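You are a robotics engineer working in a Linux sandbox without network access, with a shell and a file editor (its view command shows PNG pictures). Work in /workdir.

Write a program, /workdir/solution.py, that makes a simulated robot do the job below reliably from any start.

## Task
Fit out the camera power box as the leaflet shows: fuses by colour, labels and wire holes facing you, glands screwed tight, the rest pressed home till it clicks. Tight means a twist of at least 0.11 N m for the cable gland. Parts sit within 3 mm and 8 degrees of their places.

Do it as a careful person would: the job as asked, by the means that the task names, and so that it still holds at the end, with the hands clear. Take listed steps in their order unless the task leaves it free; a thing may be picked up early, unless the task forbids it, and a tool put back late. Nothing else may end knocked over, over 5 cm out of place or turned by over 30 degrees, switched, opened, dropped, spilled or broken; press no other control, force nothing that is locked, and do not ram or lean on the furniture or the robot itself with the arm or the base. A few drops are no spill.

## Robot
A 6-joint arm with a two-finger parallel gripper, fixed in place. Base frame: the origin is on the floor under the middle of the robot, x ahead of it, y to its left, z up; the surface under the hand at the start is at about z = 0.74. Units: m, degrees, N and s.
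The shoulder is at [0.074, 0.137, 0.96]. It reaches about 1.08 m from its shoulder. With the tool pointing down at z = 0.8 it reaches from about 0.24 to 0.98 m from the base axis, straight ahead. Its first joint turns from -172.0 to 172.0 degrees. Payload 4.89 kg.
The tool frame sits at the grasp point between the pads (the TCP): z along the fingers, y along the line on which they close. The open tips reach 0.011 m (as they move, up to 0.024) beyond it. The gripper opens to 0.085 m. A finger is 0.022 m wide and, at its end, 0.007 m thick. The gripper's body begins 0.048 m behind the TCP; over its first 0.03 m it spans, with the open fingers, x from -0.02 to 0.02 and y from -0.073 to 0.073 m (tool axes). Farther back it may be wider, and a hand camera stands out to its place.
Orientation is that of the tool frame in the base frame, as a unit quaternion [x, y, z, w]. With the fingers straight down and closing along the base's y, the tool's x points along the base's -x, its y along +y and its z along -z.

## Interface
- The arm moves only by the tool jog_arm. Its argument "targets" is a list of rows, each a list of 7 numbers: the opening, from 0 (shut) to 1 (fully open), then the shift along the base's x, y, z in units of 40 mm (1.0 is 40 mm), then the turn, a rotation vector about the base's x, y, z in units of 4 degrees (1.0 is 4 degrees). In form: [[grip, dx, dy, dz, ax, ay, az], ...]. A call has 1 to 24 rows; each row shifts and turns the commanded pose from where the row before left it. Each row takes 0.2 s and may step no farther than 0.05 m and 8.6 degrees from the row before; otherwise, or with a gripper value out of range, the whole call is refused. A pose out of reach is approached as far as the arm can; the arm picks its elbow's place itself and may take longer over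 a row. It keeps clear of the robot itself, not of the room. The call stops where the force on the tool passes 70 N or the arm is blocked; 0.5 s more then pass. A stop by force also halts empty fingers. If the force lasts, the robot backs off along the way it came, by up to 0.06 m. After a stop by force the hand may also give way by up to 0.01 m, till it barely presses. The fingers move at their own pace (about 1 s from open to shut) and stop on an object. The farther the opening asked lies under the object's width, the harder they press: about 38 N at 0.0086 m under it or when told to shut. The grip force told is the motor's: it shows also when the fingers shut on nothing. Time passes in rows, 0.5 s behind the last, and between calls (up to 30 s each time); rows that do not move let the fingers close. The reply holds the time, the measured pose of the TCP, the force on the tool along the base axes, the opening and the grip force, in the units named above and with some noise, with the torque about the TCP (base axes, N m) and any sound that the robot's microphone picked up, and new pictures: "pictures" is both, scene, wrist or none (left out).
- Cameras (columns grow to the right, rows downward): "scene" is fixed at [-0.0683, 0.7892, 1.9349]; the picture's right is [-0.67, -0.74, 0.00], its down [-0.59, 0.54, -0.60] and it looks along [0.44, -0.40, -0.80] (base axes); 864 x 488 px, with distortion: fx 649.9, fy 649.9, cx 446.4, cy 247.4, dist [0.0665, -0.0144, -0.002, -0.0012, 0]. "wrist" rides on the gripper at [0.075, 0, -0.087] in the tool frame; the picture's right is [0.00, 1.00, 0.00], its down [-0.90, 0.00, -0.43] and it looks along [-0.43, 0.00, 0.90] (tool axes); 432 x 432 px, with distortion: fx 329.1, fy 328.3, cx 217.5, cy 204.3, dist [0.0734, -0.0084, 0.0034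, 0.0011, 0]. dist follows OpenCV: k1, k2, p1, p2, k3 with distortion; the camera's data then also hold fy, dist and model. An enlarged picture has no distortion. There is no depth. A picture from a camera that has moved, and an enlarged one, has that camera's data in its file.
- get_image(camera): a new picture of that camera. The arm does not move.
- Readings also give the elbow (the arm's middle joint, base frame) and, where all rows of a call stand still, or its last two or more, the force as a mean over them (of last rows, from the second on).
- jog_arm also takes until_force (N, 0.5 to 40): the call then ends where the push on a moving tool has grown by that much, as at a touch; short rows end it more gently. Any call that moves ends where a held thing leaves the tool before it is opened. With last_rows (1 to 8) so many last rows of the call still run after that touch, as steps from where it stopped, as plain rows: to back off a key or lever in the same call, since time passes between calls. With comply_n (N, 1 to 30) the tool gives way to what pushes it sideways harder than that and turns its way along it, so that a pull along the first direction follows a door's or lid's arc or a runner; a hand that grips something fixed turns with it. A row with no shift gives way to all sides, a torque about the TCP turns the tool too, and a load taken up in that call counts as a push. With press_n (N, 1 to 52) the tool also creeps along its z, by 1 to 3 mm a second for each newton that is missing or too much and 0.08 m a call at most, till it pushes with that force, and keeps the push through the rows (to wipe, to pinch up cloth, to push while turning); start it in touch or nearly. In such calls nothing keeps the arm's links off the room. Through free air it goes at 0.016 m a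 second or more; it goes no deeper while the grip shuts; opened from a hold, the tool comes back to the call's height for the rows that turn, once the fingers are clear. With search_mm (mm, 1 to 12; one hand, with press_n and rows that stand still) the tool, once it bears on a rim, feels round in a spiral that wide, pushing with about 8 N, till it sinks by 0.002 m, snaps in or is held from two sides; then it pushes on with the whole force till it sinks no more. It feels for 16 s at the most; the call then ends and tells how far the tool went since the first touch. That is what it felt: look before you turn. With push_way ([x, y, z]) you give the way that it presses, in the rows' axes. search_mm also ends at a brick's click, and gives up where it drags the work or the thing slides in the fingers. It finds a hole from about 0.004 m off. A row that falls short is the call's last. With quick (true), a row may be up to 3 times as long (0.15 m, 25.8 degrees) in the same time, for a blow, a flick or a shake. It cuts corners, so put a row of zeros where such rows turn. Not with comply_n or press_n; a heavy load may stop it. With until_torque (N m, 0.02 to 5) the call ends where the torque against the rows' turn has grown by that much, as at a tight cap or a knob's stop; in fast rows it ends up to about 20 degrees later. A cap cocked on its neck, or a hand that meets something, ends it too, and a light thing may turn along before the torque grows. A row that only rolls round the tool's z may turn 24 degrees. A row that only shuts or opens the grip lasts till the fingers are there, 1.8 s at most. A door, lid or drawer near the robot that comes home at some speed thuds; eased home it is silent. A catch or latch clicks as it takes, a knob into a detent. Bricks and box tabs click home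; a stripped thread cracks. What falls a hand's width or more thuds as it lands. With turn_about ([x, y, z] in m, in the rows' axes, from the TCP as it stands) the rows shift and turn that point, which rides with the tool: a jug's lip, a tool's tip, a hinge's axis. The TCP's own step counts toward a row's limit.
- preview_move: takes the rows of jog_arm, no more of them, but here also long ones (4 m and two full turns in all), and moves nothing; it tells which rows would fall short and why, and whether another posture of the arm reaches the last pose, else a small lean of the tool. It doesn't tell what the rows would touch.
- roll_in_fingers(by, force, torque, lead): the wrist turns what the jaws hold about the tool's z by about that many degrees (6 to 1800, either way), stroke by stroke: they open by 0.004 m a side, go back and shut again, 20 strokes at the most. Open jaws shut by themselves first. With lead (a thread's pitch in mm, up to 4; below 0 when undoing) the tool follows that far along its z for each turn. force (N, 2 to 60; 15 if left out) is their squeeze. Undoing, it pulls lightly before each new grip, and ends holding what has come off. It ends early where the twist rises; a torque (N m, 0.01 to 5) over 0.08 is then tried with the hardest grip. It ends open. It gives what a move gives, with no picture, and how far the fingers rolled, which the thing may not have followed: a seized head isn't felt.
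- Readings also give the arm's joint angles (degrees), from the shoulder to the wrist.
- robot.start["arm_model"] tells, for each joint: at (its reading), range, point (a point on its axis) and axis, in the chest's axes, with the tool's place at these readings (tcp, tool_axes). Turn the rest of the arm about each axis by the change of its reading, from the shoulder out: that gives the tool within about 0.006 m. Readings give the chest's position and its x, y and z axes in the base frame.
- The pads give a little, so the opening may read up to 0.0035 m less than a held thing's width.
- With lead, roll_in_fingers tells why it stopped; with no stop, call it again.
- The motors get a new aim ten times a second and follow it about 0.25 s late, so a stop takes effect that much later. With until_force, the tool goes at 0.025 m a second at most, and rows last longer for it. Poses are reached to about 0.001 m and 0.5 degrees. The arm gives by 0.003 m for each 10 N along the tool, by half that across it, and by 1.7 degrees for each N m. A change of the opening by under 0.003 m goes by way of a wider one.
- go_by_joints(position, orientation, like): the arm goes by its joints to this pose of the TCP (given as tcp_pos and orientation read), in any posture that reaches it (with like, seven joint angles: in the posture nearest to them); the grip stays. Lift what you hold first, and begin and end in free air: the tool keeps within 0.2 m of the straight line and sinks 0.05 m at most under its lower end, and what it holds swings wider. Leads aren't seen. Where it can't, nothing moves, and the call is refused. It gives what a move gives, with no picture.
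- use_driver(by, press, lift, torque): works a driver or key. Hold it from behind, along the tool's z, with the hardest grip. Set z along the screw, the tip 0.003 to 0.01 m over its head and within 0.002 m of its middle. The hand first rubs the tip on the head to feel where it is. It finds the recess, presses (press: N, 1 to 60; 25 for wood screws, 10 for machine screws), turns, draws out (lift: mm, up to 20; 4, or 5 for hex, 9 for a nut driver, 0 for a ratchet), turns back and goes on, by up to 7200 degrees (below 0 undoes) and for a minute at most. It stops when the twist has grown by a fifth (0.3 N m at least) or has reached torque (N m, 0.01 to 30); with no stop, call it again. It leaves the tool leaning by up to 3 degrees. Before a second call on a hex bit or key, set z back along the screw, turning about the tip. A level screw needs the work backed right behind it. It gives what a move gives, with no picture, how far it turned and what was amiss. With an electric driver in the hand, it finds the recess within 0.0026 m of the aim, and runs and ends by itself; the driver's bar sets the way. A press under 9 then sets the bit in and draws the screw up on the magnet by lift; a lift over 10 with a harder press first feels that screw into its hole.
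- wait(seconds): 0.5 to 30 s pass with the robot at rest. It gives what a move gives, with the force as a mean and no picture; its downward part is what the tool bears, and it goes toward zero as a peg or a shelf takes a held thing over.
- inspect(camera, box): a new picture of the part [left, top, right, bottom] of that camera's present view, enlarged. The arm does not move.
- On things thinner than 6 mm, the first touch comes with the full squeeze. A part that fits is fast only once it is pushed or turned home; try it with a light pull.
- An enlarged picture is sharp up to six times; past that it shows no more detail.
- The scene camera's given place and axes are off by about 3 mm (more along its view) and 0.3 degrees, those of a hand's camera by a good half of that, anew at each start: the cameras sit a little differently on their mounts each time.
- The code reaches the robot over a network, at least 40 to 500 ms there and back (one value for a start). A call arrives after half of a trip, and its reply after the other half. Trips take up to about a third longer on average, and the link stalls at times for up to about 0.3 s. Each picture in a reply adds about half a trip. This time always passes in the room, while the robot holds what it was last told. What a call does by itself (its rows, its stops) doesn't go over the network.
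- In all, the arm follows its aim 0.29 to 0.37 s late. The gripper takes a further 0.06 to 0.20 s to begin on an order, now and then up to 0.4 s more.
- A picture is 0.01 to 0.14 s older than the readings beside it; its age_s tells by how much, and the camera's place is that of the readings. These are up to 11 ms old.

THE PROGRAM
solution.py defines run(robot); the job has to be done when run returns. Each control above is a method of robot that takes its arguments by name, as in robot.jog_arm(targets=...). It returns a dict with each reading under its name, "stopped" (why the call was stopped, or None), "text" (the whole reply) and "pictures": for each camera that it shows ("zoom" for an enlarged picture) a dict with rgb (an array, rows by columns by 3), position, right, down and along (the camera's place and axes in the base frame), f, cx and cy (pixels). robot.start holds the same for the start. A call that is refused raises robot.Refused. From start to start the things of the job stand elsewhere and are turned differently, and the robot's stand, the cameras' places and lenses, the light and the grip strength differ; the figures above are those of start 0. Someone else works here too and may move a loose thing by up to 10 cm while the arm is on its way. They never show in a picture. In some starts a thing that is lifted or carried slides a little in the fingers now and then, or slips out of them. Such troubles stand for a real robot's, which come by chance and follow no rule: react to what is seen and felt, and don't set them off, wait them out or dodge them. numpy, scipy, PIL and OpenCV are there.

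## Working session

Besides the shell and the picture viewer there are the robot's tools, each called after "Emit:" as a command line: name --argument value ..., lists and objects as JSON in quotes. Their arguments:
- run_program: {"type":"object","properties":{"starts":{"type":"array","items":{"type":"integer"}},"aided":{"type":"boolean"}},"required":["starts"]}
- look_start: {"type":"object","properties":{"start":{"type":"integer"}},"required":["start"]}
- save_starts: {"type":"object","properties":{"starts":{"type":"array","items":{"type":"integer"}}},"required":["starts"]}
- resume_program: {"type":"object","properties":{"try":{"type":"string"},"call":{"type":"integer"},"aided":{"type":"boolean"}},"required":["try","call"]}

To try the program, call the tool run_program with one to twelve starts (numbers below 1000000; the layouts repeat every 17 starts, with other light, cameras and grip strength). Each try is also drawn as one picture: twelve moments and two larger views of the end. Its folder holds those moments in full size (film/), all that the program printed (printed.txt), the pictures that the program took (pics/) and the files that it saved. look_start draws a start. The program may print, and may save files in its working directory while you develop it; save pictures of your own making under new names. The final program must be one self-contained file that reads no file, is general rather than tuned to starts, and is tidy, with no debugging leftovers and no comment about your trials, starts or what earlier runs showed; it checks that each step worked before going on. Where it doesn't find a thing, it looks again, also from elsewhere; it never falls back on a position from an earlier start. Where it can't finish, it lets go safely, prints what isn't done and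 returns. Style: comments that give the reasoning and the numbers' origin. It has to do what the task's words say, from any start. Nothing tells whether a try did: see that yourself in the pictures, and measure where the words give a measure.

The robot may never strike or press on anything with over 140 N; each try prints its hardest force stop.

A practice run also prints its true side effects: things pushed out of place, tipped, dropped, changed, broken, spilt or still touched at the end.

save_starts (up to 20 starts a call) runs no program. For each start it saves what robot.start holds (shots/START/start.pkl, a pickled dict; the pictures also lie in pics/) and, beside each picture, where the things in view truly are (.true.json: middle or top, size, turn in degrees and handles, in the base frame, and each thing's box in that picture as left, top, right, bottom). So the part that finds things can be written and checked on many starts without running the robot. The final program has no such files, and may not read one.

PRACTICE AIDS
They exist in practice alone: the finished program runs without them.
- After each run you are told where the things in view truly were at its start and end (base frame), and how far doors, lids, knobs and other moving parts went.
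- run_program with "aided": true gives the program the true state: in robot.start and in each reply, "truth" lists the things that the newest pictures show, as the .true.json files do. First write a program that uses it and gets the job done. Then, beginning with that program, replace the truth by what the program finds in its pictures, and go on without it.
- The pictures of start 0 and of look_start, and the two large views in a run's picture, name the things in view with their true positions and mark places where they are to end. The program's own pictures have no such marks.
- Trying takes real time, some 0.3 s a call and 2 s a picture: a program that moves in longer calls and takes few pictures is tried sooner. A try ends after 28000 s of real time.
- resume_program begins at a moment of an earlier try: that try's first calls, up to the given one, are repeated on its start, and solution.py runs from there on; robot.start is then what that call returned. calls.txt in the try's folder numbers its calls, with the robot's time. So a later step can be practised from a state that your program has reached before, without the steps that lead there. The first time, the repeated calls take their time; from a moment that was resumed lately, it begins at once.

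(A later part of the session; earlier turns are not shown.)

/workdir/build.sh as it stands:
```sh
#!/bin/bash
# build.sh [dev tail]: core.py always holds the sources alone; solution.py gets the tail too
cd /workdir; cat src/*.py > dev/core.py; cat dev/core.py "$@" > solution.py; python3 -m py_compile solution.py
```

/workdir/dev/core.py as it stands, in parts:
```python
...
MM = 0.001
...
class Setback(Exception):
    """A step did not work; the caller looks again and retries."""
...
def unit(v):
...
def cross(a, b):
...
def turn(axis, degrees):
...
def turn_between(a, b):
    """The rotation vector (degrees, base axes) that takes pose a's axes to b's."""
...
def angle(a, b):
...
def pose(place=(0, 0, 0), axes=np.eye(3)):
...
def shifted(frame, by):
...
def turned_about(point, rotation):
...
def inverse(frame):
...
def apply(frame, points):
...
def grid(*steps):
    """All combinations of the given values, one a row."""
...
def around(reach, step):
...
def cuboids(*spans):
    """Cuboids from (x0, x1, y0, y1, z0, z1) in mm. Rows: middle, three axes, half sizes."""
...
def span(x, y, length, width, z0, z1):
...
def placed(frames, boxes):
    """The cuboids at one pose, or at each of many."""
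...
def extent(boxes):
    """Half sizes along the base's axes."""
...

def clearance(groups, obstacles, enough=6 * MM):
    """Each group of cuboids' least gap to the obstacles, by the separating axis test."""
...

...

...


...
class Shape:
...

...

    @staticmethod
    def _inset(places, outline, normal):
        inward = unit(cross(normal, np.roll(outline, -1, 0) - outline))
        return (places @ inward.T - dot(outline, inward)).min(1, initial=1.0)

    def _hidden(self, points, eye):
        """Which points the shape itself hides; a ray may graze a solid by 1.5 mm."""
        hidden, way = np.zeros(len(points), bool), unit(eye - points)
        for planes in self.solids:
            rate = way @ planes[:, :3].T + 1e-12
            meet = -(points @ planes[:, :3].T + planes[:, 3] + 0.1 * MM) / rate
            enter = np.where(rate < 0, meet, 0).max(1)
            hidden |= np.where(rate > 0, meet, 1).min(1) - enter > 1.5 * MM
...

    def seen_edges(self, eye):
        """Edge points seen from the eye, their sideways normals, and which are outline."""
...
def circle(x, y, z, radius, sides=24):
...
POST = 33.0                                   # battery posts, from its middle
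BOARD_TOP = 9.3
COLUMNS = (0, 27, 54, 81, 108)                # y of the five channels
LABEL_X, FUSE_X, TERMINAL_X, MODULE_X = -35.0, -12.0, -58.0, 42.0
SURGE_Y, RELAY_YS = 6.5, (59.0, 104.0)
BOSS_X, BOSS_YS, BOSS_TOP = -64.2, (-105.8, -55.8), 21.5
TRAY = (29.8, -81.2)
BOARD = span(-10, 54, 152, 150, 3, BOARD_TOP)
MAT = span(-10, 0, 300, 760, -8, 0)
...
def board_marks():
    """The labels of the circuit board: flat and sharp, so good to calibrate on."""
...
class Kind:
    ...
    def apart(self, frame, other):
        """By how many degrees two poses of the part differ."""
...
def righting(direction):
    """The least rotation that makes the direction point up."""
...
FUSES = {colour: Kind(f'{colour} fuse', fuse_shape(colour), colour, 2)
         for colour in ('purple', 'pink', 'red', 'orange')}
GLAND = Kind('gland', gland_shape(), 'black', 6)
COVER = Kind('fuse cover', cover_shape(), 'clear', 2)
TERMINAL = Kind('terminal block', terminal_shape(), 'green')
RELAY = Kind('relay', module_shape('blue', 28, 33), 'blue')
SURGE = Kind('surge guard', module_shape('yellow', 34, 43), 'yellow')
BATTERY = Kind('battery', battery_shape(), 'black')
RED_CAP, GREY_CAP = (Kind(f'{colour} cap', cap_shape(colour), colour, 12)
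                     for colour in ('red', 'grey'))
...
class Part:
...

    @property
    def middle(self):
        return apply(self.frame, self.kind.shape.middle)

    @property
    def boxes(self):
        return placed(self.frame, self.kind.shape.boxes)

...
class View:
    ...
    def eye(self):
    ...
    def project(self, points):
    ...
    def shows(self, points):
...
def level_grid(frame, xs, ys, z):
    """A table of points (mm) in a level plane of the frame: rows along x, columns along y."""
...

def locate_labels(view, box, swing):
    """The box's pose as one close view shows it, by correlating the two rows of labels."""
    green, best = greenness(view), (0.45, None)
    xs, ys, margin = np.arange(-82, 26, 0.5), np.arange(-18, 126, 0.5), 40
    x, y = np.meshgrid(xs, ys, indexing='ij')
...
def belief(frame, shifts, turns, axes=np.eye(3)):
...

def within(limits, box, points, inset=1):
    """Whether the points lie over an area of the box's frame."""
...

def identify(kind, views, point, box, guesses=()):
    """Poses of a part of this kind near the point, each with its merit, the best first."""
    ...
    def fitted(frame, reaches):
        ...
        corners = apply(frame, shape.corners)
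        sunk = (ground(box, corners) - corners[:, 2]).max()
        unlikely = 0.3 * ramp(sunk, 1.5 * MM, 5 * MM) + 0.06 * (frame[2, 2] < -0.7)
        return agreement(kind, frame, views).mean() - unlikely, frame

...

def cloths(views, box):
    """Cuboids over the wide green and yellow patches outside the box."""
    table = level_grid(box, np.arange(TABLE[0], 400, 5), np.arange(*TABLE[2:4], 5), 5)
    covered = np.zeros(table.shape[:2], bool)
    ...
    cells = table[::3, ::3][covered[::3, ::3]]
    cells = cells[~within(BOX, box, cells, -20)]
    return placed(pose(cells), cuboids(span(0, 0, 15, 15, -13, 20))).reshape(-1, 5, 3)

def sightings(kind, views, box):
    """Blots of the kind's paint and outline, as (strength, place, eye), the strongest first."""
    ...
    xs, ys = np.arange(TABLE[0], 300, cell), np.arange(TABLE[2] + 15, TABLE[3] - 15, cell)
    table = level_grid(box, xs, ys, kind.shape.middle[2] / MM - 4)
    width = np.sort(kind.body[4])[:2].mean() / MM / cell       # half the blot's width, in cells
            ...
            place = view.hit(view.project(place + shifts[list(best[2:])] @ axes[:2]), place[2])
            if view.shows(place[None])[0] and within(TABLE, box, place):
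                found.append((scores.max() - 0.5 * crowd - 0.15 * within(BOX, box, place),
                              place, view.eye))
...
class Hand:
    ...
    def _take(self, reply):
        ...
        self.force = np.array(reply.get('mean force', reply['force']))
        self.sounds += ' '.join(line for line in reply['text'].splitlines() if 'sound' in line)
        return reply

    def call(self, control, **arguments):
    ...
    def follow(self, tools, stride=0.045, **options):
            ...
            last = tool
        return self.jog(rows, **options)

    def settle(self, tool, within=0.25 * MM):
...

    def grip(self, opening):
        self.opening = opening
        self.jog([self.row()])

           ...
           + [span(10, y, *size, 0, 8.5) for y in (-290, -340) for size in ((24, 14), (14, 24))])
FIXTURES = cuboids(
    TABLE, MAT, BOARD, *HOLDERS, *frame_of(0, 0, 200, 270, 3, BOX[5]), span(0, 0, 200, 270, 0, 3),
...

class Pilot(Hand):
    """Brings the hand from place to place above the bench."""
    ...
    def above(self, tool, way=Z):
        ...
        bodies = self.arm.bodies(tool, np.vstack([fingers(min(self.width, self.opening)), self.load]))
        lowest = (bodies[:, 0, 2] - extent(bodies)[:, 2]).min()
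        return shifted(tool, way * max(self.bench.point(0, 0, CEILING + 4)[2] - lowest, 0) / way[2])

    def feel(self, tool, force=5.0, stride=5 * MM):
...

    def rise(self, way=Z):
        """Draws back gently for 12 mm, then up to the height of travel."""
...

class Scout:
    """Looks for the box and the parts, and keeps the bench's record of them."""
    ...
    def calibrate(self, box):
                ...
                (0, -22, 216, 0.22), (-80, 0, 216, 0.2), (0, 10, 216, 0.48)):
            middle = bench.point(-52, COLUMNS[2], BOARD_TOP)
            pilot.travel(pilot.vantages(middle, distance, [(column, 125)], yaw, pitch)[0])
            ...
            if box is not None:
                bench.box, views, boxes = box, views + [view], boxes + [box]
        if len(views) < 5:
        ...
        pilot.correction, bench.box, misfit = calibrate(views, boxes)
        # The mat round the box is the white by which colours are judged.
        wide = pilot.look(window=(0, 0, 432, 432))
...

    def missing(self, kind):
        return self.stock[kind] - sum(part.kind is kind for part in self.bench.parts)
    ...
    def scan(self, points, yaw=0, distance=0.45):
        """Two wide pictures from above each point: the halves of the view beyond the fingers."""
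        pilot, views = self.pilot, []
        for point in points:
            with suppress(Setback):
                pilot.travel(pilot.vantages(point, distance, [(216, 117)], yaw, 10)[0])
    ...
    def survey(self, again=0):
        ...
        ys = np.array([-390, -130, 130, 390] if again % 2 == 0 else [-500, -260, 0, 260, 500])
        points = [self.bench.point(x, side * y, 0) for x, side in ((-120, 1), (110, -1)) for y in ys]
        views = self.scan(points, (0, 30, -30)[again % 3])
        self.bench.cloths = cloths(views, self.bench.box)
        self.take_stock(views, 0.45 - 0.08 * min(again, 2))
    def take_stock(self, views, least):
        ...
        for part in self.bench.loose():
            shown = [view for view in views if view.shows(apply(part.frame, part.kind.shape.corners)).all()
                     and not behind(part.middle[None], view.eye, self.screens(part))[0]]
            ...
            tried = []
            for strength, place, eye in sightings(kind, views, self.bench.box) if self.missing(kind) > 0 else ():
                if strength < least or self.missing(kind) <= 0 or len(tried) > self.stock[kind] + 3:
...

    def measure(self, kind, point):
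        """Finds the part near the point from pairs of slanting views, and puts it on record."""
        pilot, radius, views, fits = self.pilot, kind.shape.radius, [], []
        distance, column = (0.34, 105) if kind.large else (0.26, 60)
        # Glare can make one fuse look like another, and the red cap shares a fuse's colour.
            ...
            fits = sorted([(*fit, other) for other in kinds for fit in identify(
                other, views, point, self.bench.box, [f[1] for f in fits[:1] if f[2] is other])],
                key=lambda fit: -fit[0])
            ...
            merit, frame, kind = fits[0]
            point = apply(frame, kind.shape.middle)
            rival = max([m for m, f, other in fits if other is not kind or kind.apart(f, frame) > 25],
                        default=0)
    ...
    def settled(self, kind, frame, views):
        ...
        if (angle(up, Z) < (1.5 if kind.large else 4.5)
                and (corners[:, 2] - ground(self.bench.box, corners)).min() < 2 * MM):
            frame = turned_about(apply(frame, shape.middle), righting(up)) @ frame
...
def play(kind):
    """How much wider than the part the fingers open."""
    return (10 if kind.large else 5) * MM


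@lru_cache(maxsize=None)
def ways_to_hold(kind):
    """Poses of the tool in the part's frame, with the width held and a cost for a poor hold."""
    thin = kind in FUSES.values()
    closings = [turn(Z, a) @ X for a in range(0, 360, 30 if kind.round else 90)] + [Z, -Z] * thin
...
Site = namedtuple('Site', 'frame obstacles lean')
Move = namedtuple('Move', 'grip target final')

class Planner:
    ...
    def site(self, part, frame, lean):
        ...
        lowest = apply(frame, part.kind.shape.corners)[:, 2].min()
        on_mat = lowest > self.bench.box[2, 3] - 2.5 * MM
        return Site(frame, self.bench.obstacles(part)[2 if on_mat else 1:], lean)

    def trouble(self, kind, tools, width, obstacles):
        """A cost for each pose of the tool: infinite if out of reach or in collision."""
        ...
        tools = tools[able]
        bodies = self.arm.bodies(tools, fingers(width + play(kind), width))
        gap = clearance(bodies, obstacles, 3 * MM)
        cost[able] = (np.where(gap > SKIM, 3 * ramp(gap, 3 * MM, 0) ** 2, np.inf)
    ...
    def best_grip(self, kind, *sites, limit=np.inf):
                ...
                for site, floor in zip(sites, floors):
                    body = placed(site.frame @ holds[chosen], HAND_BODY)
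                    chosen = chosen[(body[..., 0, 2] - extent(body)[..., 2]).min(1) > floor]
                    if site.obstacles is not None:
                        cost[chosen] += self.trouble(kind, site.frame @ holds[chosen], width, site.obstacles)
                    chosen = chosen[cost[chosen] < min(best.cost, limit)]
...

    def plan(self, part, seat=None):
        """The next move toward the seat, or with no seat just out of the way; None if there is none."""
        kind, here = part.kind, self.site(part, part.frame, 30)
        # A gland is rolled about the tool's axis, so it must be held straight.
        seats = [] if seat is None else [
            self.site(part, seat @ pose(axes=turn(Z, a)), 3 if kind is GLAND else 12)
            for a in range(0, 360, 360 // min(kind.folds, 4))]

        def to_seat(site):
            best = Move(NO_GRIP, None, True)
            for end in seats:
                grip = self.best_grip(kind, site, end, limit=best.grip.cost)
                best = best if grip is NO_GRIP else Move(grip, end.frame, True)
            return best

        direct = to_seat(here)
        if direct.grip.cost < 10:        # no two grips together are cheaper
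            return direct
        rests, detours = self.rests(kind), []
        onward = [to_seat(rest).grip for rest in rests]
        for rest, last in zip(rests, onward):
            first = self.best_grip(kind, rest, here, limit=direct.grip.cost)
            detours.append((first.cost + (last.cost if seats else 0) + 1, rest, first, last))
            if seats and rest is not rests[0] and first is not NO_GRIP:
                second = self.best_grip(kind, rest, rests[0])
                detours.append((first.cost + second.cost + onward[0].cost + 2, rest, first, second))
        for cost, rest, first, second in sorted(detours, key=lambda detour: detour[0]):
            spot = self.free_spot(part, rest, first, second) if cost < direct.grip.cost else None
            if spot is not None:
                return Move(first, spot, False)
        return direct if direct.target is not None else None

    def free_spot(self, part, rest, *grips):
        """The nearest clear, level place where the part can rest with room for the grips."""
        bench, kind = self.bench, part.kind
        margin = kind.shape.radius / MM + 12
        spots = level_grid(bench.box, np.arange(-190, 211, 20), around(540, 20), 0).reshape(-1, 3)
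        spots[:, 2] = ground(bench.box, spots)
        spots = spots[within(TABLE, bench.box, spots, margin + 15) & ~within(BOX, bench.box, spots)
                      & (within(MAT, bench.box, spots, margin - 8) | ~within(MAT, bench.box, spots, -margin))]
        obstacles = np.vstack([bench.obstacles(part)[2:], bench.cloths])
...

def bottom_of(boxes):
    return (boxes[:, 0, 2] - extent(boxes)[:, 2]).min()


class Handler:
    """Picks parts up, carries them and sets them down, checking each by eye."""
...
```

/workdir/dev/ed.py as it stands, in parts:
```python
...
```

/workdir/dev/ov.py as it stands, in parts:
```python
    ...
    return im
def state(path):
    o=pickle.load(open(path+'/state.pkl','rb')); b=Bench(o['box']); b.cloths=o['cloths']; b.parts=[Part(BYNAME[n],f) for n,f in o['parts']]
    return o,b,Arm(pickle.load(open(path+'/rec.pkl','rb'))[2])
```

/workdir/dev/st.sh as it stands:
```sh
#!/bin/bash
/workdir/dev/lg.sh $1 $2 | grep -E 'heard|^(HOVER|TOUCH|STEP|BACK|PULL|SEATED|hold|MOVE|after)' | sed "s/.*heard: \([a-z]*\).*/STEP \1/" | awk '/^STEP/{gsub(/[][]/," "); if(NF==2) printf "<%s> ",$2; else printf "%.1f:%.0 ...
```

View /workdir/v/a.png

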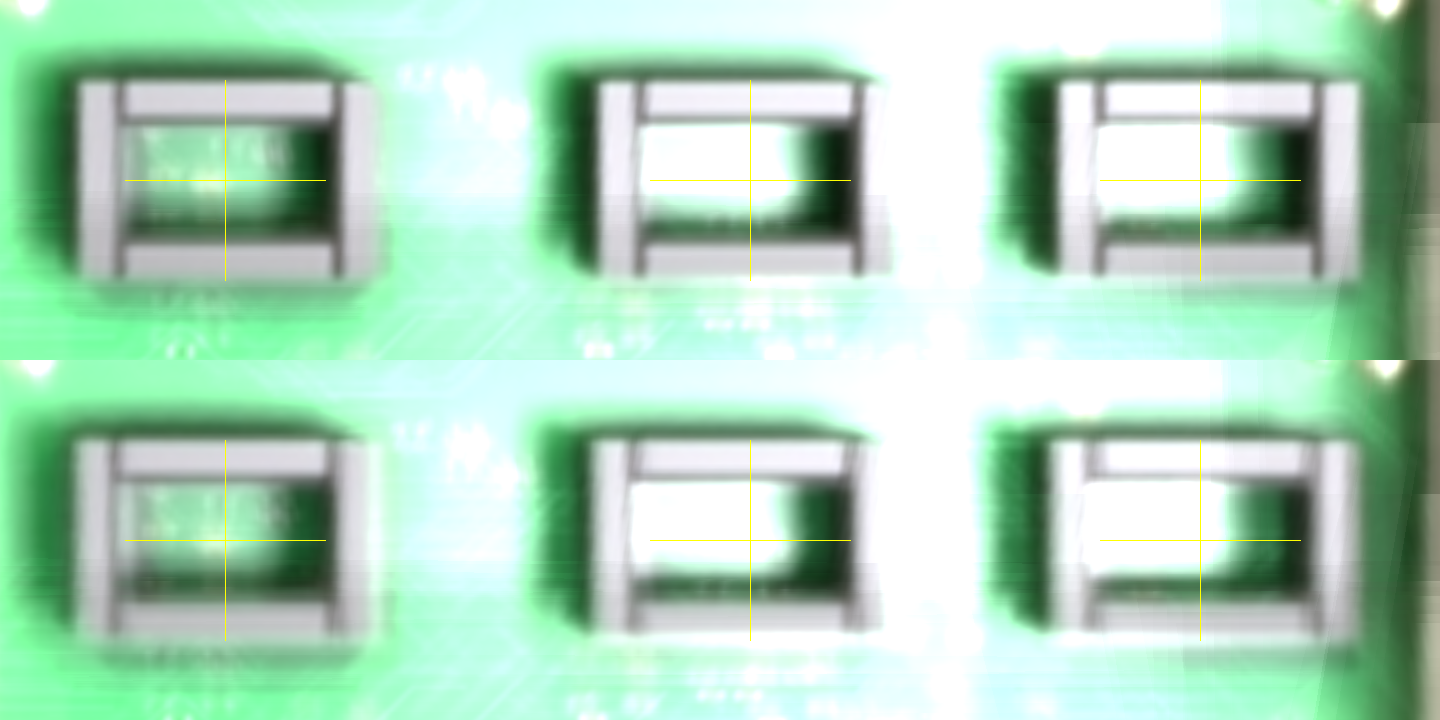

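```bash
cd /workdir && cat > /tmp/e1.py <<'EOF'
import sys; sys.path.insert(0,'/workdir/dev')
from ed import sub
sub('10_','''def clearance(groups''','''def bottom_of(boxes):
    return (boxes[..., 0, 2] - extent(boxes)[..., 2]).min(-1)


def clearance(groups''')
sub('20_','SURGE_Y, RELAY_YS = 6.5, (59.0, 104.0)','SURGE_Y, RELAY_YS = 7.0, (59.0, 105.0)')
sub('25_','''    @property
    def boxes(self):''','''    @property
    def corners(self):
        return apply(self.frame, self.kind.shape.corners)

    @property
    def boxes(self):''')
sub('30_','def locate_labels(view, box, swing):','def locate_labels(view, box, swing, reach=20):',
 'np.arange(-18, 126, 0.5), 40','np.arange(-18, 126, 0.5), 2 * reach')
sub('37_',('def within(','def identify('),'''def within(limits, frame, points, inset=1):
    """Whether the points lie over an area (mm) of the frame."""
    x, y, _ = apply(inverse(frame), points).T / MM
    return ((x > limits[0] + inset) & (x < limits[1] - inset)
            & (y > limits[2] + inset) & (y < limits[3] - inset))


''','def identify(kind, views, point, box, guesses=()):','def identify(kind, views, point, bench, guesses=()):',
 'ground(box, corners)','bench.ground(corners)',
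 'return agreement(kind, frame, views).mean() - unlikely, frame','return merit_of(kind, frame, views) - unlikely, frame',
 'def within(','''def merit_of(kind, frame, views):
    """The grey cap is so like the mat that a true fit of it confirms a tenth less."""
    return agreement(kind, frame, views).mean() * (1.1 if kind is GREY_CAP else 1)


def within(''',
 'def cloths(views, box):','def cloths(views, bench):','table = level_grid(box, np.arange(TABLE[0], 400, 5)','table = level_grid(bench.mat, np.arange(TABLE[0], 400, 5)',
 'within(BOX, box, cells, -20)','within(BOX, bench.box, cells, -20)','def sightings(kind, views, box):','def sightings(kind, views, bench):',
 'table = level_grid(box, xs, ys,','table = level_grid(bench.mat, xs, ys,','within(TABLE, box, place)','within(TABLE, bench.mat, place)','within(BOX, box, place)','within(BOX, bench.box, place)')
sub('40_',"""        self.sounds += ' '.join(line for line in reply['text'].splitlines() if 'sound' in line)
        return reply
""","""        self.sounds += str(reply.get('heard', ''))
        return reply

    @property
    def clicked(self):
        \"\"\"Whether something has snapped home, and not popped out again.\"\"\"
        return self.sounds.rfind('snap') > self.sounds.rfind('pop')

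    @property
    def holding(self):
        return self.width > self.opening + 2.5 * MM
""",('        return self.jog(rows, **options)\n','    def grip('),'''        # Two still rows let the arm come to rest, and make the force reading a mean.
        return self.jog(rows + [self.row()] * 2, **options)

    def settle(self, tool):
        """The arm stops up to 4 mm off its aim but reads true, so the rest is made up.

        The joints' play is worth 0.5 mm at the tool; full corrections would rattle in it.
        """
        for share in (0.9, 0.6, 0.6, 0.6):
            error = tool[:3, 3] - self.tool[:3, 3]
            if np.linalg.norm(error) < 0.55 * MM:
                break
            self.follow([shifted(self.tool, share * error)])

''','        self.opening = opening\n','        self.opening = np.clip(opening, 0, OPEN)\n')
sub('45_',('FIXTURES = cuboids(',None),'''# The room's walls, the next table, and the space that the leaning leaflet may take up.
SURROUNDINGS = [(-900, 900, -700, -612, -50, 1500), (570, 700, -900, 900, -50, 1500),
                (-400, 575, 610, 1200, -50, 20), (255, 500, -290, 250, -8, 120),
                (290, 500, -290, 250, 0, 320)]
FURNITURE = cuboids(TABLE, MAT, *HOLDERS, *SURROUNDINGS)
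CASE = np.vstack([WALLS, cuboids(
    span(0, 0, 200, 270, 0, 3), BOARD, *frame_of(*TRAY, 103.4, 50, 2.5, 24.4),
    span(FUSE_X, COLUMNS[2], 24, 128, 0, 13.3),
    *[span(FUSE_X, y, 21.4, 7.5, 0, 21.2) for y in COLUMNS],
    *[span(TERMINAL_X, y, 10.3, 17.5, 0, 17.3) for y in COLUMNS],
    *[span(MODULE_X, y, 20, 30, 0, 17) for y in (SURGE_Y, *RELAY_YS)],
    *[span(BOSS_X, y, 26, 26, 0, BOSS_TOP) for y in BOSS_YS])])
STAND = cuboids((-200, 200, -220, 220, 0, 1060))    # the robot's own, in the base frame
CEILING = 75                                        # the caps end 73 mm up; the hand travels above
AIRSPACE = cuboids(*SURROUNDINGS, (-500, 600, -700, 900, -50, CEILING))


class Bench:
    """What is known of the box's place and of the parts.

    The box stands loose; the mat's frame is the one that the box was first found in.
    """

    def __init__(self, box):
        self.box, self.mat, self.parts, self.cloths = box, box, [], cuboids()

    def point(self, x, y, z):
        return apply(self.box, np.array([x, y, z]) * MM)

    def ground(self, points):
        """The height of the mat or the table under each point."""
        return self.mat[2, 3] + np.where(within(MAT, self.mat, points), 0, MAT[4] * MM)

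    def obstacles(self, *but):
        """The table first, the mat second, then everything else."""
        return np.vstack([placed(self.mat, FURNITURE), placed(self.box, CASE), STAND]
                         + [part.boxes for part in self.parts if part not in but])

    def loose(self, kind=None):
        return [part for part in self.parts if not part.seated and kind in (None, part.kind)]

    def travel_obstacles(self):
        return np.vstack([placed(self.mat, AIRSPACE), STAND])


''')
sub('50_','''        lowest = (bodies[:, 0, 2] - extent(bodies)[:, 2]).min()
        return shifted(tool, way * max(self.bench.point(0, 0, CEILING + 4)[2] - lowest, 0) / way[2])
''','''        lift = self.bench.point(0, 0, CEILING + 5)[2] - bottom_of(bodies)
        return shifted(tool, way * max(lift, 0) / way[2])
''',('    def rise(',None),'''    def press(self, tool, force):
        """Presses down on the pose with that force, at 5 mm a second, and eases off again."""
        self.feel(shifted(tool, -Z * (force * GIVE + 2 * MM)), force, 1 * MM)
        self.relax()

    def relax(self):
        """Takes the load off the arm, which would spring forward when the fingers open."""
        for _ in range(3):
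            if self.force[2] > 2.5:
                self.follow([shifted(self.tool, Z * GIVE * (self.force[2] - 1))])

    def rise(self):
        """Draws back gently for 12 mm, then up to the height of travel."""
        way = free_way(self.tool)
        goal = self.above(self.tool, way)
        if goal[2, 3] > self.tool[2, 3] + 2 * MM:
            self.follow([shifted(self.tool, way * step * MM) for step in (2, 6, 12)] + [goal], 0.02)


''','class Pilot(Hand):','''GIVE = 0.45 * MM       # how far the aim must sink for each newton pressed, as measured


def free_way(tool):
    """The steepest way up that keeps in the plane of the pads."""
    closing = tool[:3, 1]
    return unit(Z - closing * closing[2])


class Pilot(Hand):''')
sub('55_','bench.box, views, boxes = box, views + [view], boxes + [box]','bench.box, bench.mat, views, boxes = box, box, views + [view], boxes + [box]',
 '''        # The mat round the box''','''        bench.mat = bench.box
        # The mat round the box''','middle = bench.point(-52, COLUMNS[2], BOARD_TOP)','middle = bench.point(*LABELS)',
 'class Scout:','''LABELS = (-52, COLUMNS[2], BOARD_TOP)      # the middle of the board's two rows of labels


class Scout:''',
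 '''    def missing(self, kind):''','''    def track_box(self, point):
        """Looks at the labels, and the point, from the front; follows the box if it has moved."""
        pilot, bench = self.pilot, self.bench
        pilot.opening, box = OPEN, bench.box
        for distance, swing, reach in ((0.3, 2, 10), (0.5, 40, 110), (0.3, 3, 10)):
            middle = apply(box, np.array(LABELS) * MM)
            pilot.travel(pilot.vantages((2 * middle + point) / 3, distance, [(216, 165)], 0)[0])
            view = self.look(middle, (70 + reach) * MM)
            found = locate_labels(view, box, swing, reach)
            if found is not None and reach == 10:
                box = refine(board_marks(), found, [view], (1.5, 0.8), resting(found))
                log('box', distance, (box - bench.box)[:3, 3] / MM, turn_between(bench.box, box)[2].round(2))
                moved = abs(placed(box, WALLS) - placed(bench.box, WALLS))[:, 0].max()
                if moved > 0.6 * MM:          # less is within the error of one picture
                    for part in bench.parts:
                        if part.seated:
                            part.frame = box @ inverse(bench.box) @ part.frame
                    bench.box = box
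                return
            log('box lost', distance, found is None)
            box = box if found is None else found

    def missing(self, kind):''',
 'points = [self.bench.point(x, side * y, 0) for x, side in ((-120, 1), (110, -1)) for y in ys]','points = apply(self.bench.mat, np.vstack([grid([-120], ys, [0]), grid([110], -ys, [0])]) * MM)',
 'cloths(views, self.bench.box)','cloths(views, self.bench)','sightings(kind, views, self.bench.box)','sightings(kind, views, self.bench)',
 'other, views, point, self.bench.box,','other, views, point, self.bench,','ground(self.bench.box, corners)','self.bench.ground(corners)',
 'view.shows(apply(part.frame, part.kind.shape.corners)).all()','view.shows(part.corners).all()',
 '''        pilot, views = self.pilot, []
        for point in points:''','''        pilot, views = self.pilot, []
        pilot.opening = OPEN
        for point in points:''',
 '''    def measure(self, kind, point):''','''    def find_again(self, part):
        """Looks for a part where it was last known, then round there, then everywhere."""
        kind, point = part.kind, part.middle
        self.bench.parts.remove(part)
        point[2] = min(point[2], self.bench.ground(point) + 25 * MM)
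        with suppress(Setback):
            self.measure(kind, point, [part.frame])
        if self.missing(kind) > 0:
            self.take_stock(self.scan([point - 0.06 * X, point + 0.06 * X]), 0.4)
        if self.missing(kind) > 0:
            self.survey(1)

    def measure(self, kind, point, guesses=()):''',
 '''        distance, column = (0.34''','''        pilot.opening = OPEN
        distance, column = (0.34''',
 '''other, views, point, self.bench, [f[1] for f in fits[:1] if f[2] is other])],''','''other, views, point, self.bench, guesses if other is kind else ())],''',
 '''            point = apply(frame, kind.shape.middle)
''','''            point, guesses = apply(frame, kind.shape.middle), [frame]
''')
sub('60_',"Move = namedtuple('Move', 'grip target final')","Move = namedtuple('Move', 'cost grip target final')      # the cost is that of all moves to come\nNO_MOVE = Move(np.inf, NO_GRIP, None, False)",
 '''    return (10 if kind.large else 5) * MM
''','''    return (10 if kind.large else 5) * MM


def jaws(kind, width):
    """The room that the fingers need to close on that width."""
    return fingers(width + play(kind), width)
''','self.bench.box[2, 3] - 2.5','self.bench.mat[2, 3] - 2.5',
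 'def trouble(self, kind, tools, width, obstacles):','def trouble(self, tools, hand, obstacles):',
 '''        bodies = self.arm.bodies(tools, fingers(width + play(kind), width))
        gap = clearance(bodies, obstacles, 3 * MM)''','''        gap = clearance(self.arm.bodies(tools, hand), obstacles, 3 * MM)''',
 '''                    body = placed(site.frame @ holds[chosen], HAND_BODY)
                    chosen = chosen[(body[..., 0, 2] - extent(body)[..., 2]).min(1) > floor]
''','''                    chosen = chosen[bottom_of(placed(site.frame @ holds[chosen], HAND_BODY)) > floor]
''','self.trouble(kind, site.frame @ holds[chosen], width, site.obstacles)','self.trouble(site.frame @ holds[chosen], jaws(kind, width), site.obstacles)',
 ('    def plan(self',None),'''    def plan(self, part, seat=None):
        """The next move toward the seat, or with no seat just out of the way."""
        kind, here = part.kind, self.site(part, part.frame, 30)
        # A gland is rolled about the tool's axis, so it must be held straight.
        seats = [] if seat is None else [
            self.site(part, seat @ pose(axes=turn(Z, a)), 3 if kind is GLAND else 12)
            for a in range(0, 360, 360 // min(kind.folds, 4))]

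        def to_seat(site):
            best = NO_MOVE
            for end in seats:
                grip = self.best_grip(kind, site, end, limit=best.cost)
                best = best if grip is NO_GRIP else Move(grip.cost, grip, end.frame, True)
            return best

        direct = to_seat(here)
        if direct.cost < 10:        # no two grips together are cheaper
            return direct
        rests, detours = self.rests(kind), []
        onward = [to_seat(rest).grip for rest in rests]
        for rest, last in zip(rests, onward):
            first = self.best_grip(kind, rest, here, limit=direct.cost)
            detours.append((first.cost + (last.cost if seats else 0) + 1, rest, first, last))
            if seats and rest is not rests[0] and first is not NO_GRIP:
                second = self.best_grip(kind, rest, rests[0])
                detours.append((first.cost + second.cost + onward[0].cost + 2, rest, first, second))
        for cost, rest, first, second in sorted(detours, key=lambda detour: detour[0]):
            spot = self.free_spot(part, rest, first, second) if cost < direct.cost else None
            if spot is not None:
                return Move(cost, first, spot, False)
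        return direct

    def free_spot(self, part, rest, *grips):
        """The nearest clear, level place where the part can rest with room for the grips."""
        bench, mat, kind = self.bench, self.bench.mat, part.kind
        margin = kind.shape.radius / MM + 12
        spots = level_grid(mat, np.arange(-190, 211, 20), around(540, 20), 0).reshape(-1, 3)
        spots[:, 2] = bench.ground(spots)
        spots = spots[within(TABLE, mat, spots, margin + 30) & ~within(BOX, bench.box, spots)
                      & (within(MAT, mat, spots, margin - 8) | ~within(MAT, mat, spots, -margin))]
        obstacles = np.vstack([bench.obstacles(part)[2:], bench.cloths])
        room = placed(pose(spots), cuboids(span(0, 0, 2 * margin, 2 * margin, 1, 60)))
        spots = spots[clearance(room, obstacles) > 0]
        spots = spots[(np.linalg.norm(spots - part.middle, axis=1)
                       + np.linalg.norm(spots - bench.box[:3, 3], axis=1)).argsort()]
        yaws = np.array([turn(Z, yaw) for yaw in range(0, 360, 30)])
        for first in range(0, len(spots), 30):
            frames = (pose(spots[first:first + 30, None], yaws) @ rest.frame).reshape(-1, 4, 4)
            on_table = ~within(MAT, mat, frames[:, :3, 3])
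            cost = np.linspace(0, 0.3, len(frames))
            for grip in grips:
                if grip is not NO_GRIP:
                    tools, hand = frames @ grip.hold, jaws(kind, grip.width)
                    cost += self.trouble(tools, hand, obstacles)
                    cost[on_table] += self.trouble(tools[on_table], hand, bench.obstacles()[1:2])
            if cost.min() < 1.5:
                return frames[cost.argmin()]
        return None

    def blockers(self, part):
        """The loose parts without which there would be a grip on this one."""
        here = self.site(part, part.frame, 30)
        slabs = len(self.bench.obstacles(part)) - len(here.obstacles)
        return [other for other in self.bench.loose()
                if 0 < np.linalg.norm(other.middle - part.middle) < 0.05 + other.kind.shape.radius
                and self.best_grip(part.kind, here._replace(
                    obstacles=self.bench.obstacles(part, other)[slabs:])) is not NO_GRIP]

    def shove(self, part):
        """A push with the flat of a finger that leaves the part where it can be gripped.

        Gives the opening, the tool's first pose and the way that it goes.
        """
        kind, middle, options = part.kind, part.middle, []
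        obstacles = self.site(part, part.frame, 30).obstacles
        yaw, tilt, flip, aside, length = np.hsplit(grid(
            np.arange(0, 360, 15), around(48, 16), (90, -90), around(6 * MM, 6 * MM),
            (18 * MM, 32 * MM)), 5)
        turns = [Rotation.from_rotvec(v, degrees=True).as_matrix() for v in (yaw * Z, tilt * X, flip * Z)]
        axes, ways = turns[0] @ turns[1] @ turns[2] @ DOWN, turns[0][..., 0]
        pushes, shares = ways * length, (0.25, 0.5, 0.75, 1)
        rear = ((part.corners - middle) @ ways.T).min(0)[:, None] - 2.5 * MM
        # The part may brush past things, but should not be driven into them.
        jam = np.min([clearance(placed(shifted(part.frame, share * pushes + MM * Z), kind.shape.boxes),
                                obstacles, 0.0) for share in shares], 0)
        base = ((tilt / 30) ** 2 + 0.1 * abs(aside) / MM).ravel() - 2 * jam / MM
        base[(jam < -2.5 * MM) | ~within(TABLE, self.bench.mat, middle + pushes, 25)] = np.inf
        for opening, flat in ((0, 7.5 * MM), (0.05, -0.025), (OPEN, -OPEN / 2)):
            hand = fingers(opening)
            tips = middle + ways * (rear - flat) + cross(Z, ways) * aside
            tips[:, 2] = part.corners[:, 2].min() + 1 * MM + PAD * abs(axes[:, 2, 0])
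            tools = pose(tips - tip(opening) * axes[..., 2], axes)
            cost = base + self.trouble(tools, hand, np.vstack([obstacles, part.boxes]))
            cost += np.max([self.trouble(shifted(tools, share * pushes), hand, obstacles)
                            for share in shares], 0)
            options += [(cost[k], opening, tools[k], k) for k in np.flatnonzero(cost < np.inf)]
        options.sort(key=lambda option: option[0])
        level = min(part.frame[:3, :3].T, key=lambda axis: abs(axis[2]))
        for _, opening, tool, k in options[:40]:
            # Pushed by a flat, the part squares up to it.
            square = (yaw[k, 0] - np.degrees(np.arctan2(level[1], level[0])) + 45) % 90 - 45
            end = shifted(turned_about(middle, turn(Z, square)) @ part.frame, pushes[k] - 4 * MM * ways[k])
            if self.best_grip(kind, self.site(part, end, 30)) is not NO_GRIP:
                return opening, tool, pushes[k]
        if not options:
            raise Setback(f'the fingers cannot get at the {kind.name}')
        return *options[0][1:3], pushes[options[0][3]]


''',('    @staticmethod\n    def rests','    def plan(self'),'''    @staticmethod
    def rest(kind, up):
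        """The part on an empty table with that direction of it pointing up."""
        frame = pose(axes=righting(up)) @ pose(-kind.shape.middle)
        return Site(shifted(frame, -Z * apply(frame, kind.shape.corners)[:, 2].min()), None, 30)

    def rests(self, kind):
        """The part on each face that will bear it; the best first."""
        ups = [Y, -Y] if kind in FUSES.values() else [Z] if kind.large else [Z, X, -X, Y, -Y]
        return [self.rest(kind, up) for up in ups]

''')
EOF
python3 /tmp/e1.py && cat > src/70_handle.py <<'EOF'
# ------------------------------------------------------------- handling parts

class Handler:
    """Picks parts up, carries them and sets them down, checking each by eye."""

    def __init__(self, robot):
        self.pilot = Pilot(robot)
        self.scout = Scout(self.pilot)
        self.bench = self.scout.bench
        self.planner = Planner(self.pilot.arm, self.bench)
        self.held = None         # the gripped part's pose in the tool's frame
        self.origin = None       # the pose that it was picked from

    def look_at(self, part):
        return self.scout.look(part.middle, part.kind.shape.radius + 8 * MM, part)

    def recheck(self, part, views):
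        """Takes one more picture of a lying part and corrects its pose by all so far."""
        views.append(self.look_at(part))
        frame = refine(part.kind.shape, part.frame, views, (2, 1.5, 1, 0.6),
                       belief(part.frame, (1, 1, 0.3), (0.7, 0.7, 4)))
        edges, paint = agreement(part.kind, frame, views[-1:])
        log('recheck', part, views[-1], frame, edges, paint)
        if 2 * edges + paint < 1.6:        # the hand's shadow dulls the paint, so edges count double
            raise Setback(f'the {part.kind.name} is not where it was')
        part.frame = frame

    def pick(self, part, grip):
        pilot, name, views = self.pilot, part.kind.name, []
        pilot.opening = grip.width + play(part.kind)
        tool = part.frame @ grip.hold
        way = free_way(tool)
        pilot.travel(pilot.above(tool, way))
        self.recheck(part, views)
        self.planner.shunned.append(tool)          # till the grip has proved good
        hover = part.corners[:, 2].max() + 3 * MM - bottom_of(placed(tool, fingers(grip.width)[:2]))
        for height in (hover, 0):
            tool = shifted(part.frame @ grip.hold, way * height / way[2])
            if not pilot.feel(tool):
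                pilot.settle(tool)
            elif np.linalg.norm((tool - pilot.tool)[:3, 3]) > 2 * MM:
                raise Setback(f'the fingers met something on their way to the {name}')
            self.recheck(part, views)
        pilot.grip(grip.width - 11 * MM)           # the full squeeze comes 8.6 mm under the width
        if abs(pilot.width - grip.width) > 2 * MM:
            raise Setback(f'the fingers did not close squarely on the {name}')
        # Closing centres the part and squares it to the pads; the rest of its pose stays.
        self.origin, self.held = part.frame, inverse(grip.hold)
        off = apply(inverse(pilot.tool), part.middle) - apply(self.held, part.kind.shape.middle)
        self.held = shifted(self.held, off * [1, 0, 1])
        pilot.load = placed(self.held, part.kind.shape.boxes)
        pilot.rise()
        self.check_hold(part)
        self.planner.shunned.pop()

    def check_hold(self, part):
        """Measures how the part sits in the fingers: it can slide and turn in the pads' plane."""
        pilot, kind, axes = self.pilot, part.kind, self.pilot.tool[:3, :3]
        part.frame = pilot.tool @ self.held
        if not pilot.holding:
            raise Setback(f'the {kind.name} has slipped out of the fingers')
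        view = self.look_at(part)
        # The pads mirror the part, so its edges beside them are left out.
        view.blockers = np.vstack([view.blockers, placed(self.bench.box, CASE), placed(
            pilot.tool, fingers(pilot.width, max(pilot.width - 3 * MM, 0.7 * pilot.width))[:2])])

        def fitted(slide, twist, trust):
            start = shifted(turned_about(part.middle, turn(axes[:, 1], twist)) @ part.frame, slide)
            frame = refine(kind.shape, start, [view], (1.5, 1.2, 0.8, 0.5),
                           belief(start, (trust, 0.15, trust), (0.2, 5 * trust, 0.2), axes))
            return agreement(kind, frame, [view])[0], frame

        edges, frame = fitted(np.zeros(3), 0, 0.3)
        if edges < 0.65 or np.linalg.norm(apply(frame, kind.shape.middle) - part.middle) > 0.7 * MM:
            log('hold?', part, view, frame, edges)
            for x, z, twist in grid(around(3, 3), around(6, 3), around(12, 12)):
                other, slid = fitted(axes @ [x, 0, z] * MM, twist, 1.0)
                other -= 0.04 + 0.004 * np.linalg.norm(apply(slid, kind.shape.middle) - part.middle) / MM
                if other > edges:
                    edges, frame = other, slid
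        log('hold', part, view, frame, edges)
        if edges < 0.4:
            raise Setback(f'the {kind.name} has shifted too far in the fingers')
        part.frame, self.held = frame, inverse(pilot.tool) @ frame
        pilot.load = placed(self.held, kind.shape.boxes)

    def lower(self, part, frame, *heights):
        """Brings the part down over a pose in stages; each makes up for the last one's error."""
        for height in heights:
            if self.pilot.feel(shifted(frame, height * Z) @ inverse(self.held)):
                raise Setback(f'the {part.kind.name} met something on its way down')
            self.check_hold(part)

    def carry(self, part, frame):
        self.pilot.travel(self.pilot.above(frame @ inverse(self.held)))
        self.check_hold(part)

    def let_go(self, part):
        pilot = self.pilot
        part.frame = pilot.tool @ self.held
        pilot.grip(pilot.width + play(part.kind))
        self.held, pilot.load = None, cuboids()

    def set_down(self, part, frame):
        self.carry(part, frame)
        self.lower(part, frame, 5 * MM)
        self.pilot.press(shifted(frame, -2 * MM * Z) @ inverse(self.held), 2)
        self.let_go(part)
        self.pilot.rise()

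    def shove(self, part):
        pilot = self.pilot
        pilot.opening, tool, push = self.planner.shove(part)
        self.planner.shunned.append(tool)          # a second shove should be another one
        pilot.travel(pilot.above(tool))
        for height in (part.corners[:, 2].max() - part.corners[:, 2].min() + 5 * MM, 0):
            if pilot.feel(shifted(tool, height * Z)):
                raise Setback(f'the finger met something beside the {part.kind.name}')
            pilot.settle(shifted(tool, height * Z))
        pilot.feel(shifted(tool, push), 8, 3 * MM)
        part.frame = shifted(part.frame, (pilot.tool - tool)[:3, 3] - 3 * MM * unit(push))
        pilot.follow([shifted(pilot.tool, -2 * MM * unit(push))])
        pilot.rise()

    def free_hand(self, part):
        """After a setback: sets down what is still held, by feel, and draws the hand back."""
        pilot = self.pilot
        if self.held is not None and pilot.holding:
            pilot.rise()
            spot = self.planner.free_spot(part, self.planner.rest(part.kind, self.origin[2, :3]),
                                          Grip(0, inverse(self.held), pilot.width))
            tool = (self.origin if spot is None else spot) @ inverse(self.held)
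            self.planner.shunned.append(tool)
            with suppress(Setback):
                pilot.travel(pilot.above(tool))
            tool = shifted(pilot.tool, (tool - pilot.tool)[2, 3] * Z)
            if pilot.holding and not pilot.feel(shifted(tool, 15 * MM * Z), 3):
                pilot.press(shifted(tool, -5 * MM * Z), 2)
        if self.held is not None:
            self.let_go(part)
        elif pilot.holding:
            pilot.grip(pilot.width + play(part.kind))
        pilot.rise()


EOF
cat > src/80_job.py <<'EOF'
# -------------------------------------------------------------------- the job

TWIST = 0.17      # N m: the 0.11 asked for, and three times the noise of the wrist's reading

# A part, its seat in the box, how deep it goes in (mm) and the push that takes it home (N).
Step = namedtuple('Step', 'kind seat depth push')


def leaflet(fuse_kinds):
    """The steps in their order. Each push is a third more than the part's catch was felt to need."""
    # The fuses go in from the left, so that the leaning hand is over empty sockets.
    return ([Step(GLAND, (BOSS_X, y, 15), 6.5, 5) for y in BOSS_YS]
            + [Step(kind, (FUSE_X, y, 14.7), 6.5, 16) for kind, y in zip(fuse_kinds, COLUMNS)][::-1]
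            + [Step(COVER, (FUSE_X, COLUMNS[2], BOARD_TOP), 4, 16)]
            + [Step(TERMINAL, (TERMINAL_X, y, 10.5), 6.8, 8) for y in COLUMNS[::-1]]
            + [Step(RELAY, (MODULE_X, y, 10.2), 6.8, 19) for y in RELAY_YS[::-1]]
            + [Step(SURGE, (MODULE_X, SURGE_Y, 10.2), 6.8, 19), Step(BATTERY, (*TRAY, 6), 18.4, 16),
               Step(RED_CAP, (POST, 0, 52), 7.5, 12), Step(GREY_CAP, (-POST, 0, 52), 7.5, 12)])


class Fitter(Handler):
    """Takes the leaflet's steps."""

    def seat_of(self, step):
        """The caps' seats are given in the battery's frame, which has 1 mm of play in its tray."""
        base = self.bench.box
        if step.kind in (RED_CAP, GREY_CAP):
            base = next(part.frame for part in self.bench.parts if part.kind is BATTERY and part.seated)
        return base @ pose(np.array(step.seat) * MM)

    def choose(self, step):
        """The part that is easiest to fit and its next move; failing that, one that is in its way."""
        seat = self.seat_of(step)
        plans = [(part, self.planner.plan(part, seat)) for part in self.bench.loose(step.kind)]
        if all(move is NO_MOVE for _, move in plans):
            plans += [(other, self.planner.plan(other))
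                      for part, _ in plans for other in self.planner.blockers(part)]
        return min(plans, key=lambda plan: plan[1].cost)

    def take(self, step):
        """Works at one step till its part is home; False if it cannot be done."""
        for _ in range(14):
            for again in (1, 2, 3):
                if not self.bench.loose(step.kind):
                    self.scout.survey(again)
            if not self.bench.loose(step.kind):
                return False
            part, move = self.choose(step)
            log('MOVE', part.kind.name, move.final, *(() if move is NO_MOVE else (round(move.cost, 1), angle((part.frame @ move.grip.hold)[:3, 2], -Z).round(), angle((move.target @ move.grip.hold)[:3, 2], -Z).round(), move.grip.hold[:3, 3] / MM)))
            try:
                if move is NO_MOVE:
                    self.shove(part)
                else:
                    self.pick(part, move.grip)
                    if move.final:
                        self.fit(part, move.target, step)
                        return True
                    self.set_down(part, move.target)
            except Setback as setback:
                log('SETBACK', setback)
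                self.free_hand(part)
                self.scout.track_box(self.seat_of(step)[:3, 3])
            self.scout.find_again(part)
        return False

    def fit(self, part, seat, step):
        pilot, kind = self.pilot, part.kind
        self.carry(part, seat)
        self.enter(part, seat, step)
        self.let_go(part)
        home = self.screw(seat) if kind is GLAND else pilot.clicked
        pilot.rise()
        # A weak grip slides before the catch gives; the fingertips then finish the push.
        for force in (25, 40, None):
            proud = self.inspect(part, step)
            log('PROUD', kind.name, proud and round(proud / MM, 1), home, pilot.sounds)
            if kind is GLAND:
                if not home or (proud or 0) > 2.5 * MM:
                    raise Setback('the gland did not screw down')
                break
            if home:
                break
            if proud is None:
                raise Setback(f'the {kind.name} does not stand in its place')
            if proud < 1.2 * MM and (kind is BATTERY or force is None):
                break
            if force is None:
                raise Setback(f'the {kind.name} will not go home')
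            self.press_home(part, force)
            home = pilot.clicked
        part.seated = True

    def enter(self, part, seat, step):
        """Presses the held part into its mouth; where it lands on the rim, feels round for it."""
        pilot, depth = self.pilot, step.depth * MM
        self.lower(part, seat, max(depth + 15 * MM, 30 * MM * (part.kind is COVER)))
        for search in (0, 2, 4):
            self.lower(part, seat, depth + 4 * MM)
            pilot.settle(shifted(seat, (depth + 2.5 * MM) * Z) @ inverse(self.held))
            pilot.sounds = ''
            log('AT', apply(inverse(pose(seat[:3, 3])), (pilot.tool @ self.held)[:3, 3]) / MM)
            pilot.press(seat @ inverse(self.held), 2 if search else step.push)
            if search:
                pilot.jog([pilot.row()] * 4, press_n=step.push, search_mm=search, push_way=[0, 0, -1])
                pilot.relax()
            log('PRESSED', search, apply(inverse(pose(seat[:3, 3])), (pilot.tool @ self.held)[:3, 3]) / MM, pilot.sounds)
            if pilot.clicked:
                return
            self.check_hold(part)
            if part.frame[2, 3] - seat[2, 3] < depth - 1.2 * MM:
                return
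        raise Setback(f'the {part.kind.name} does not go into its place')

    def screw(self, seat):
        """Centres the open fingers on the gland and screws it in (M16: three turns of 1.5 mm)."""
        pilot = self.pilot
        pilot.grip(32 * MM)
        tool = pose([*seat[:2, 3], pilot.tool[2, 3]], turn(Z, pilot.heading()) @ DOWN)
        pilot.follow([tool])
        pilot.settle(tool)
        for _ in range(3):
            stop = pilot.call('roll_in_fingers', by=1440, lead=1.5, torque=TWIST)['stopped'] or ''
            pilot.opening = pilot.width
            if 'torque asked' in stop:
                return True
        return False

    def inspect(self, part, step):
        """How far the part stands proud of its seat, by two pictures; None if it is not there."""
        kind = part.kind
        part.frame = pose(self.seat_of(step)[:3, 3], righting(part.frame[:3, 2]) @ part.frame[:3, :3])
        views = [self.look_at(part)]
        self.scout.track_box(part.middle)
        views.append(self.look_at(part))
        for view in views:
            view.blockers = np.vstack([view.blockers, placed(self.bench.box, CASE)])
        seat = self.seat_of(step)
        starts = [shifted(seat, height * MM * Z) for height in np.arange(0, min(step.depth, 7), 3)]
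        frames = [refine(kind.shape, start, views, (2, 1.5, 1, 0.6), belief(start, (1, 1, 2), (1, 1, 2)))
                  for start in starts]
        frame = max(frames, key=lambda frame: merit_of(kind, frame, views))
        edges, paint = agreement(kind, frame, views)
        off = frame[:3, 3] - seat[:3, 3]
        log('seated', part, views[-1], frame, edges, paint)
        log('SEATED', kind.name, step.seat[1], off / MM, turn_between(seat, frame), round(edges, 2), round(paint, 2), round(merit_of(kind, frame, views) - merit_of(kind, frame @ pose(axes=turn(Z, 180)), views), 3))
        if 2 * edges + paint < 1.4 or np.hypot(*off[:2]) > 3 * MM or kind.apart(frame, seat) > 8:
            part.frame = seat
            return None
        part.frame = frame
        return off[2]

    def press_home(self, part, force):
        """Presses on the part's top with the shut fingertips."""
        pilot = self.pilot
        pilot.grip(0)
        top = np.r_[part.middle[:2], part.corners[:, 2].max()]
        tool = pose(top + tip(0) * Z, DOWN)
        pilot.travel(pilot.above(shifted(tool, 8 * MM * Z)))
        if not pilot.feel(shifted(tool, 3 * MM * Z)):
            pilot.settle(shifted(tool, 3 * MM * Z))
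            pilot.press(shifted(tool, -6 * MM * Z), force)
        pilot.rise()


def run(robot):
    try:
        fitter = Fitter(robot)
    except Setback as setback:
        print(f'Nothing is fitted: {setback}.')
        return
    steps = leaflet(fitter.scout.fuse_kinds)
    with suppress(Setback):
        fitter.scout.survey()
        log('SURVEY done', fitter)
        while steps and fitter.take(steps[0]):
            steps.pop(0)
    fitter.pilot.opening = OPEN
    fitter.pilot.rise()
    print('Not fitted: ' + ', '.join(step.kind.name for step in steps) if steps else 'The box is fitted out.')
EOF
cat > dev/devlog.py <<'EOF'


# dev: log() that writes to the try's log and keeps overlays
import sys,pickle,os,traceback,re,time; sys.path.insert(0,'/workdir/dev'); from rec import Rec
np.set_printoptions(precision=2,suppress=True,linewidth=200)
class D: robot=None; h=None; n=0; start=int((re.findall(r'start(\d+)',os.getcwd()) or [0])[-1])
def dump(name):
    p=D.pilot; b=p.bench
    pickle.dump(dict(box=b.box,mat=b.mat,corr=p.correction,white=p.white,parts=[(q.kind.name,q.frame) for q in b.parts],seated=[q.seated for q in b.parts],n=D.robot.n,cloths=b.cloths),open(name,'wb'))
def log(*a):
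    if a[0]=='SURVEY done':
        D.h=a[1]; sc=D.h.scout; dump('state.pkl'); a=(a[0],{k.name:sc.missing(k) for k in sc.stock if sc.missing(k)})
    if a[0]=='MOVE': os.makedirs('st',exist_ok=True); dump(f'st/{D.robot.n}.pkl'); a=(*a,f'#{D.robot.n}')
    if a[0]=='SETBACK': a=(*a,f'#{D.robot.n}')
    if len(a)>2 and isinstance(a[2],View):
        tag,part,view,frame=a[:4]; D.n+=1; tool=D.pilot.tool
        im=np.uint8(view.rgb)[:,:,::-1].copy(); p,_,c=part.kind.shape.seen_edges(apply(inverse(frame),view.eye)); p=apply(frame,p)
        for (u,v) in view.project(p[view.shows(p)]): cv2.circle(im,(int(round(u*8)),int(round(v*8))),8,(0,255,255),-1,cv2.LINE_AA,3)
        os.makedirs('ov',exist_ok=True); cv2.imwrite(f'ov/{D.robot.n:04d}_{tag.strip("?")}.jpg',im)
        pickle.dump((tag,D.robot.n,part.kind.name,part.frame,frame,tool,view.blockers),open('fits.pkl','ab'))
        d=(apply(frame,part.kind.shape.middle)-part.middle)@tool[:3,:3]/MM
        a=(tag,part.kind.name,f'#{D.robot.n}','d',d,'r',turn_between(part.frame,frame)@tool[:3,:3],np.array(a[4:]))
    D.robot.log(*a)
_pi=Pilot.__init__
def _init(s,robot): D.pilot=s; _pi(s,robot)
Pilot.__init__=_init
_run=run
def run(robot):
    D.robot=Rec(robot); t=time.process_time()
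    try: _run(D.robot)
    except Exception: log(traceback.format_exc()); print('CRASH',traceback.format_exc()[-200:])
    log('END cpu',round(time.process_time()-t))
EOF
sed -i "s/^def state(path):/def state(path,name='state.pkl'):/; s#open(path+'/state.pkl','rb')#open(path+'/'+name,'rb')#; s/^    return o,b,Arm(/    b.mat=o.get('mat',b.box)\n    for q,v in zip(b.parts,o.get('seated',[])): q.seated=v\n    return o,b,Arm(/" dev/ov.py
./build.sh dev/devlog.py; cd dev; cat > t17.py <<'EOF'
from ov import *
ims=[]
for s in (5,6,10):
    o,b,arm=state(f'../runs/007_start{s}'); f=Fitter.__new__(Fitter); f.bench=b; f.planner=pl=Planner(arm,b)
    for st in leaflet([FUSES[c] for c in 'pink purple red orange purple'.split()]):
        if not b.loose(st.kind): continue
        t=time.time(); part,m=f.choose(st)
        if part.kind is not st.kind: print(s,'blocker',part.kind.name,m.cost); part.frame=m.target; part,m=f.choose(st)
        if m is NO_MOVE:
            op,tool,push=pl.shove(part); print(s,part.kind.name,op,angle(tool[:3,2],-Z),push/MM,time.time()-t)
            ims.append(topview(b,part.middle,extra=[placed(tool,fingers(op)[:2]),placed(shifted(tool,push),fingers(op)[:2])]))
        part.frame=f.seat_of(st); part.seated=True
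mont(ims,'../v/a.png',3)
EOF
export OMP_NUM_THREADS=1 OPENBLAS_NUM_THREADS=1; python3 t17.py
```

```text
5 blocker surge guard 3.3800419623500084Traceback (most recent call last):
  File "/workdir/dev/t17.py", line 10, in <module>
    op,tool,push=pl.shove(part); print(s,part.kind.name,op,angle(tool[:3,2],-Z),push/MM,time.time()-t)
                 ~~~~~~~~^^^^^^
  File "/workdir/dev/core.py", line 1626, in shove
    raise Setback(f'the fingers cannot get at the {kind.name}')
core.Setback: the fingers cannot get at the relay
```

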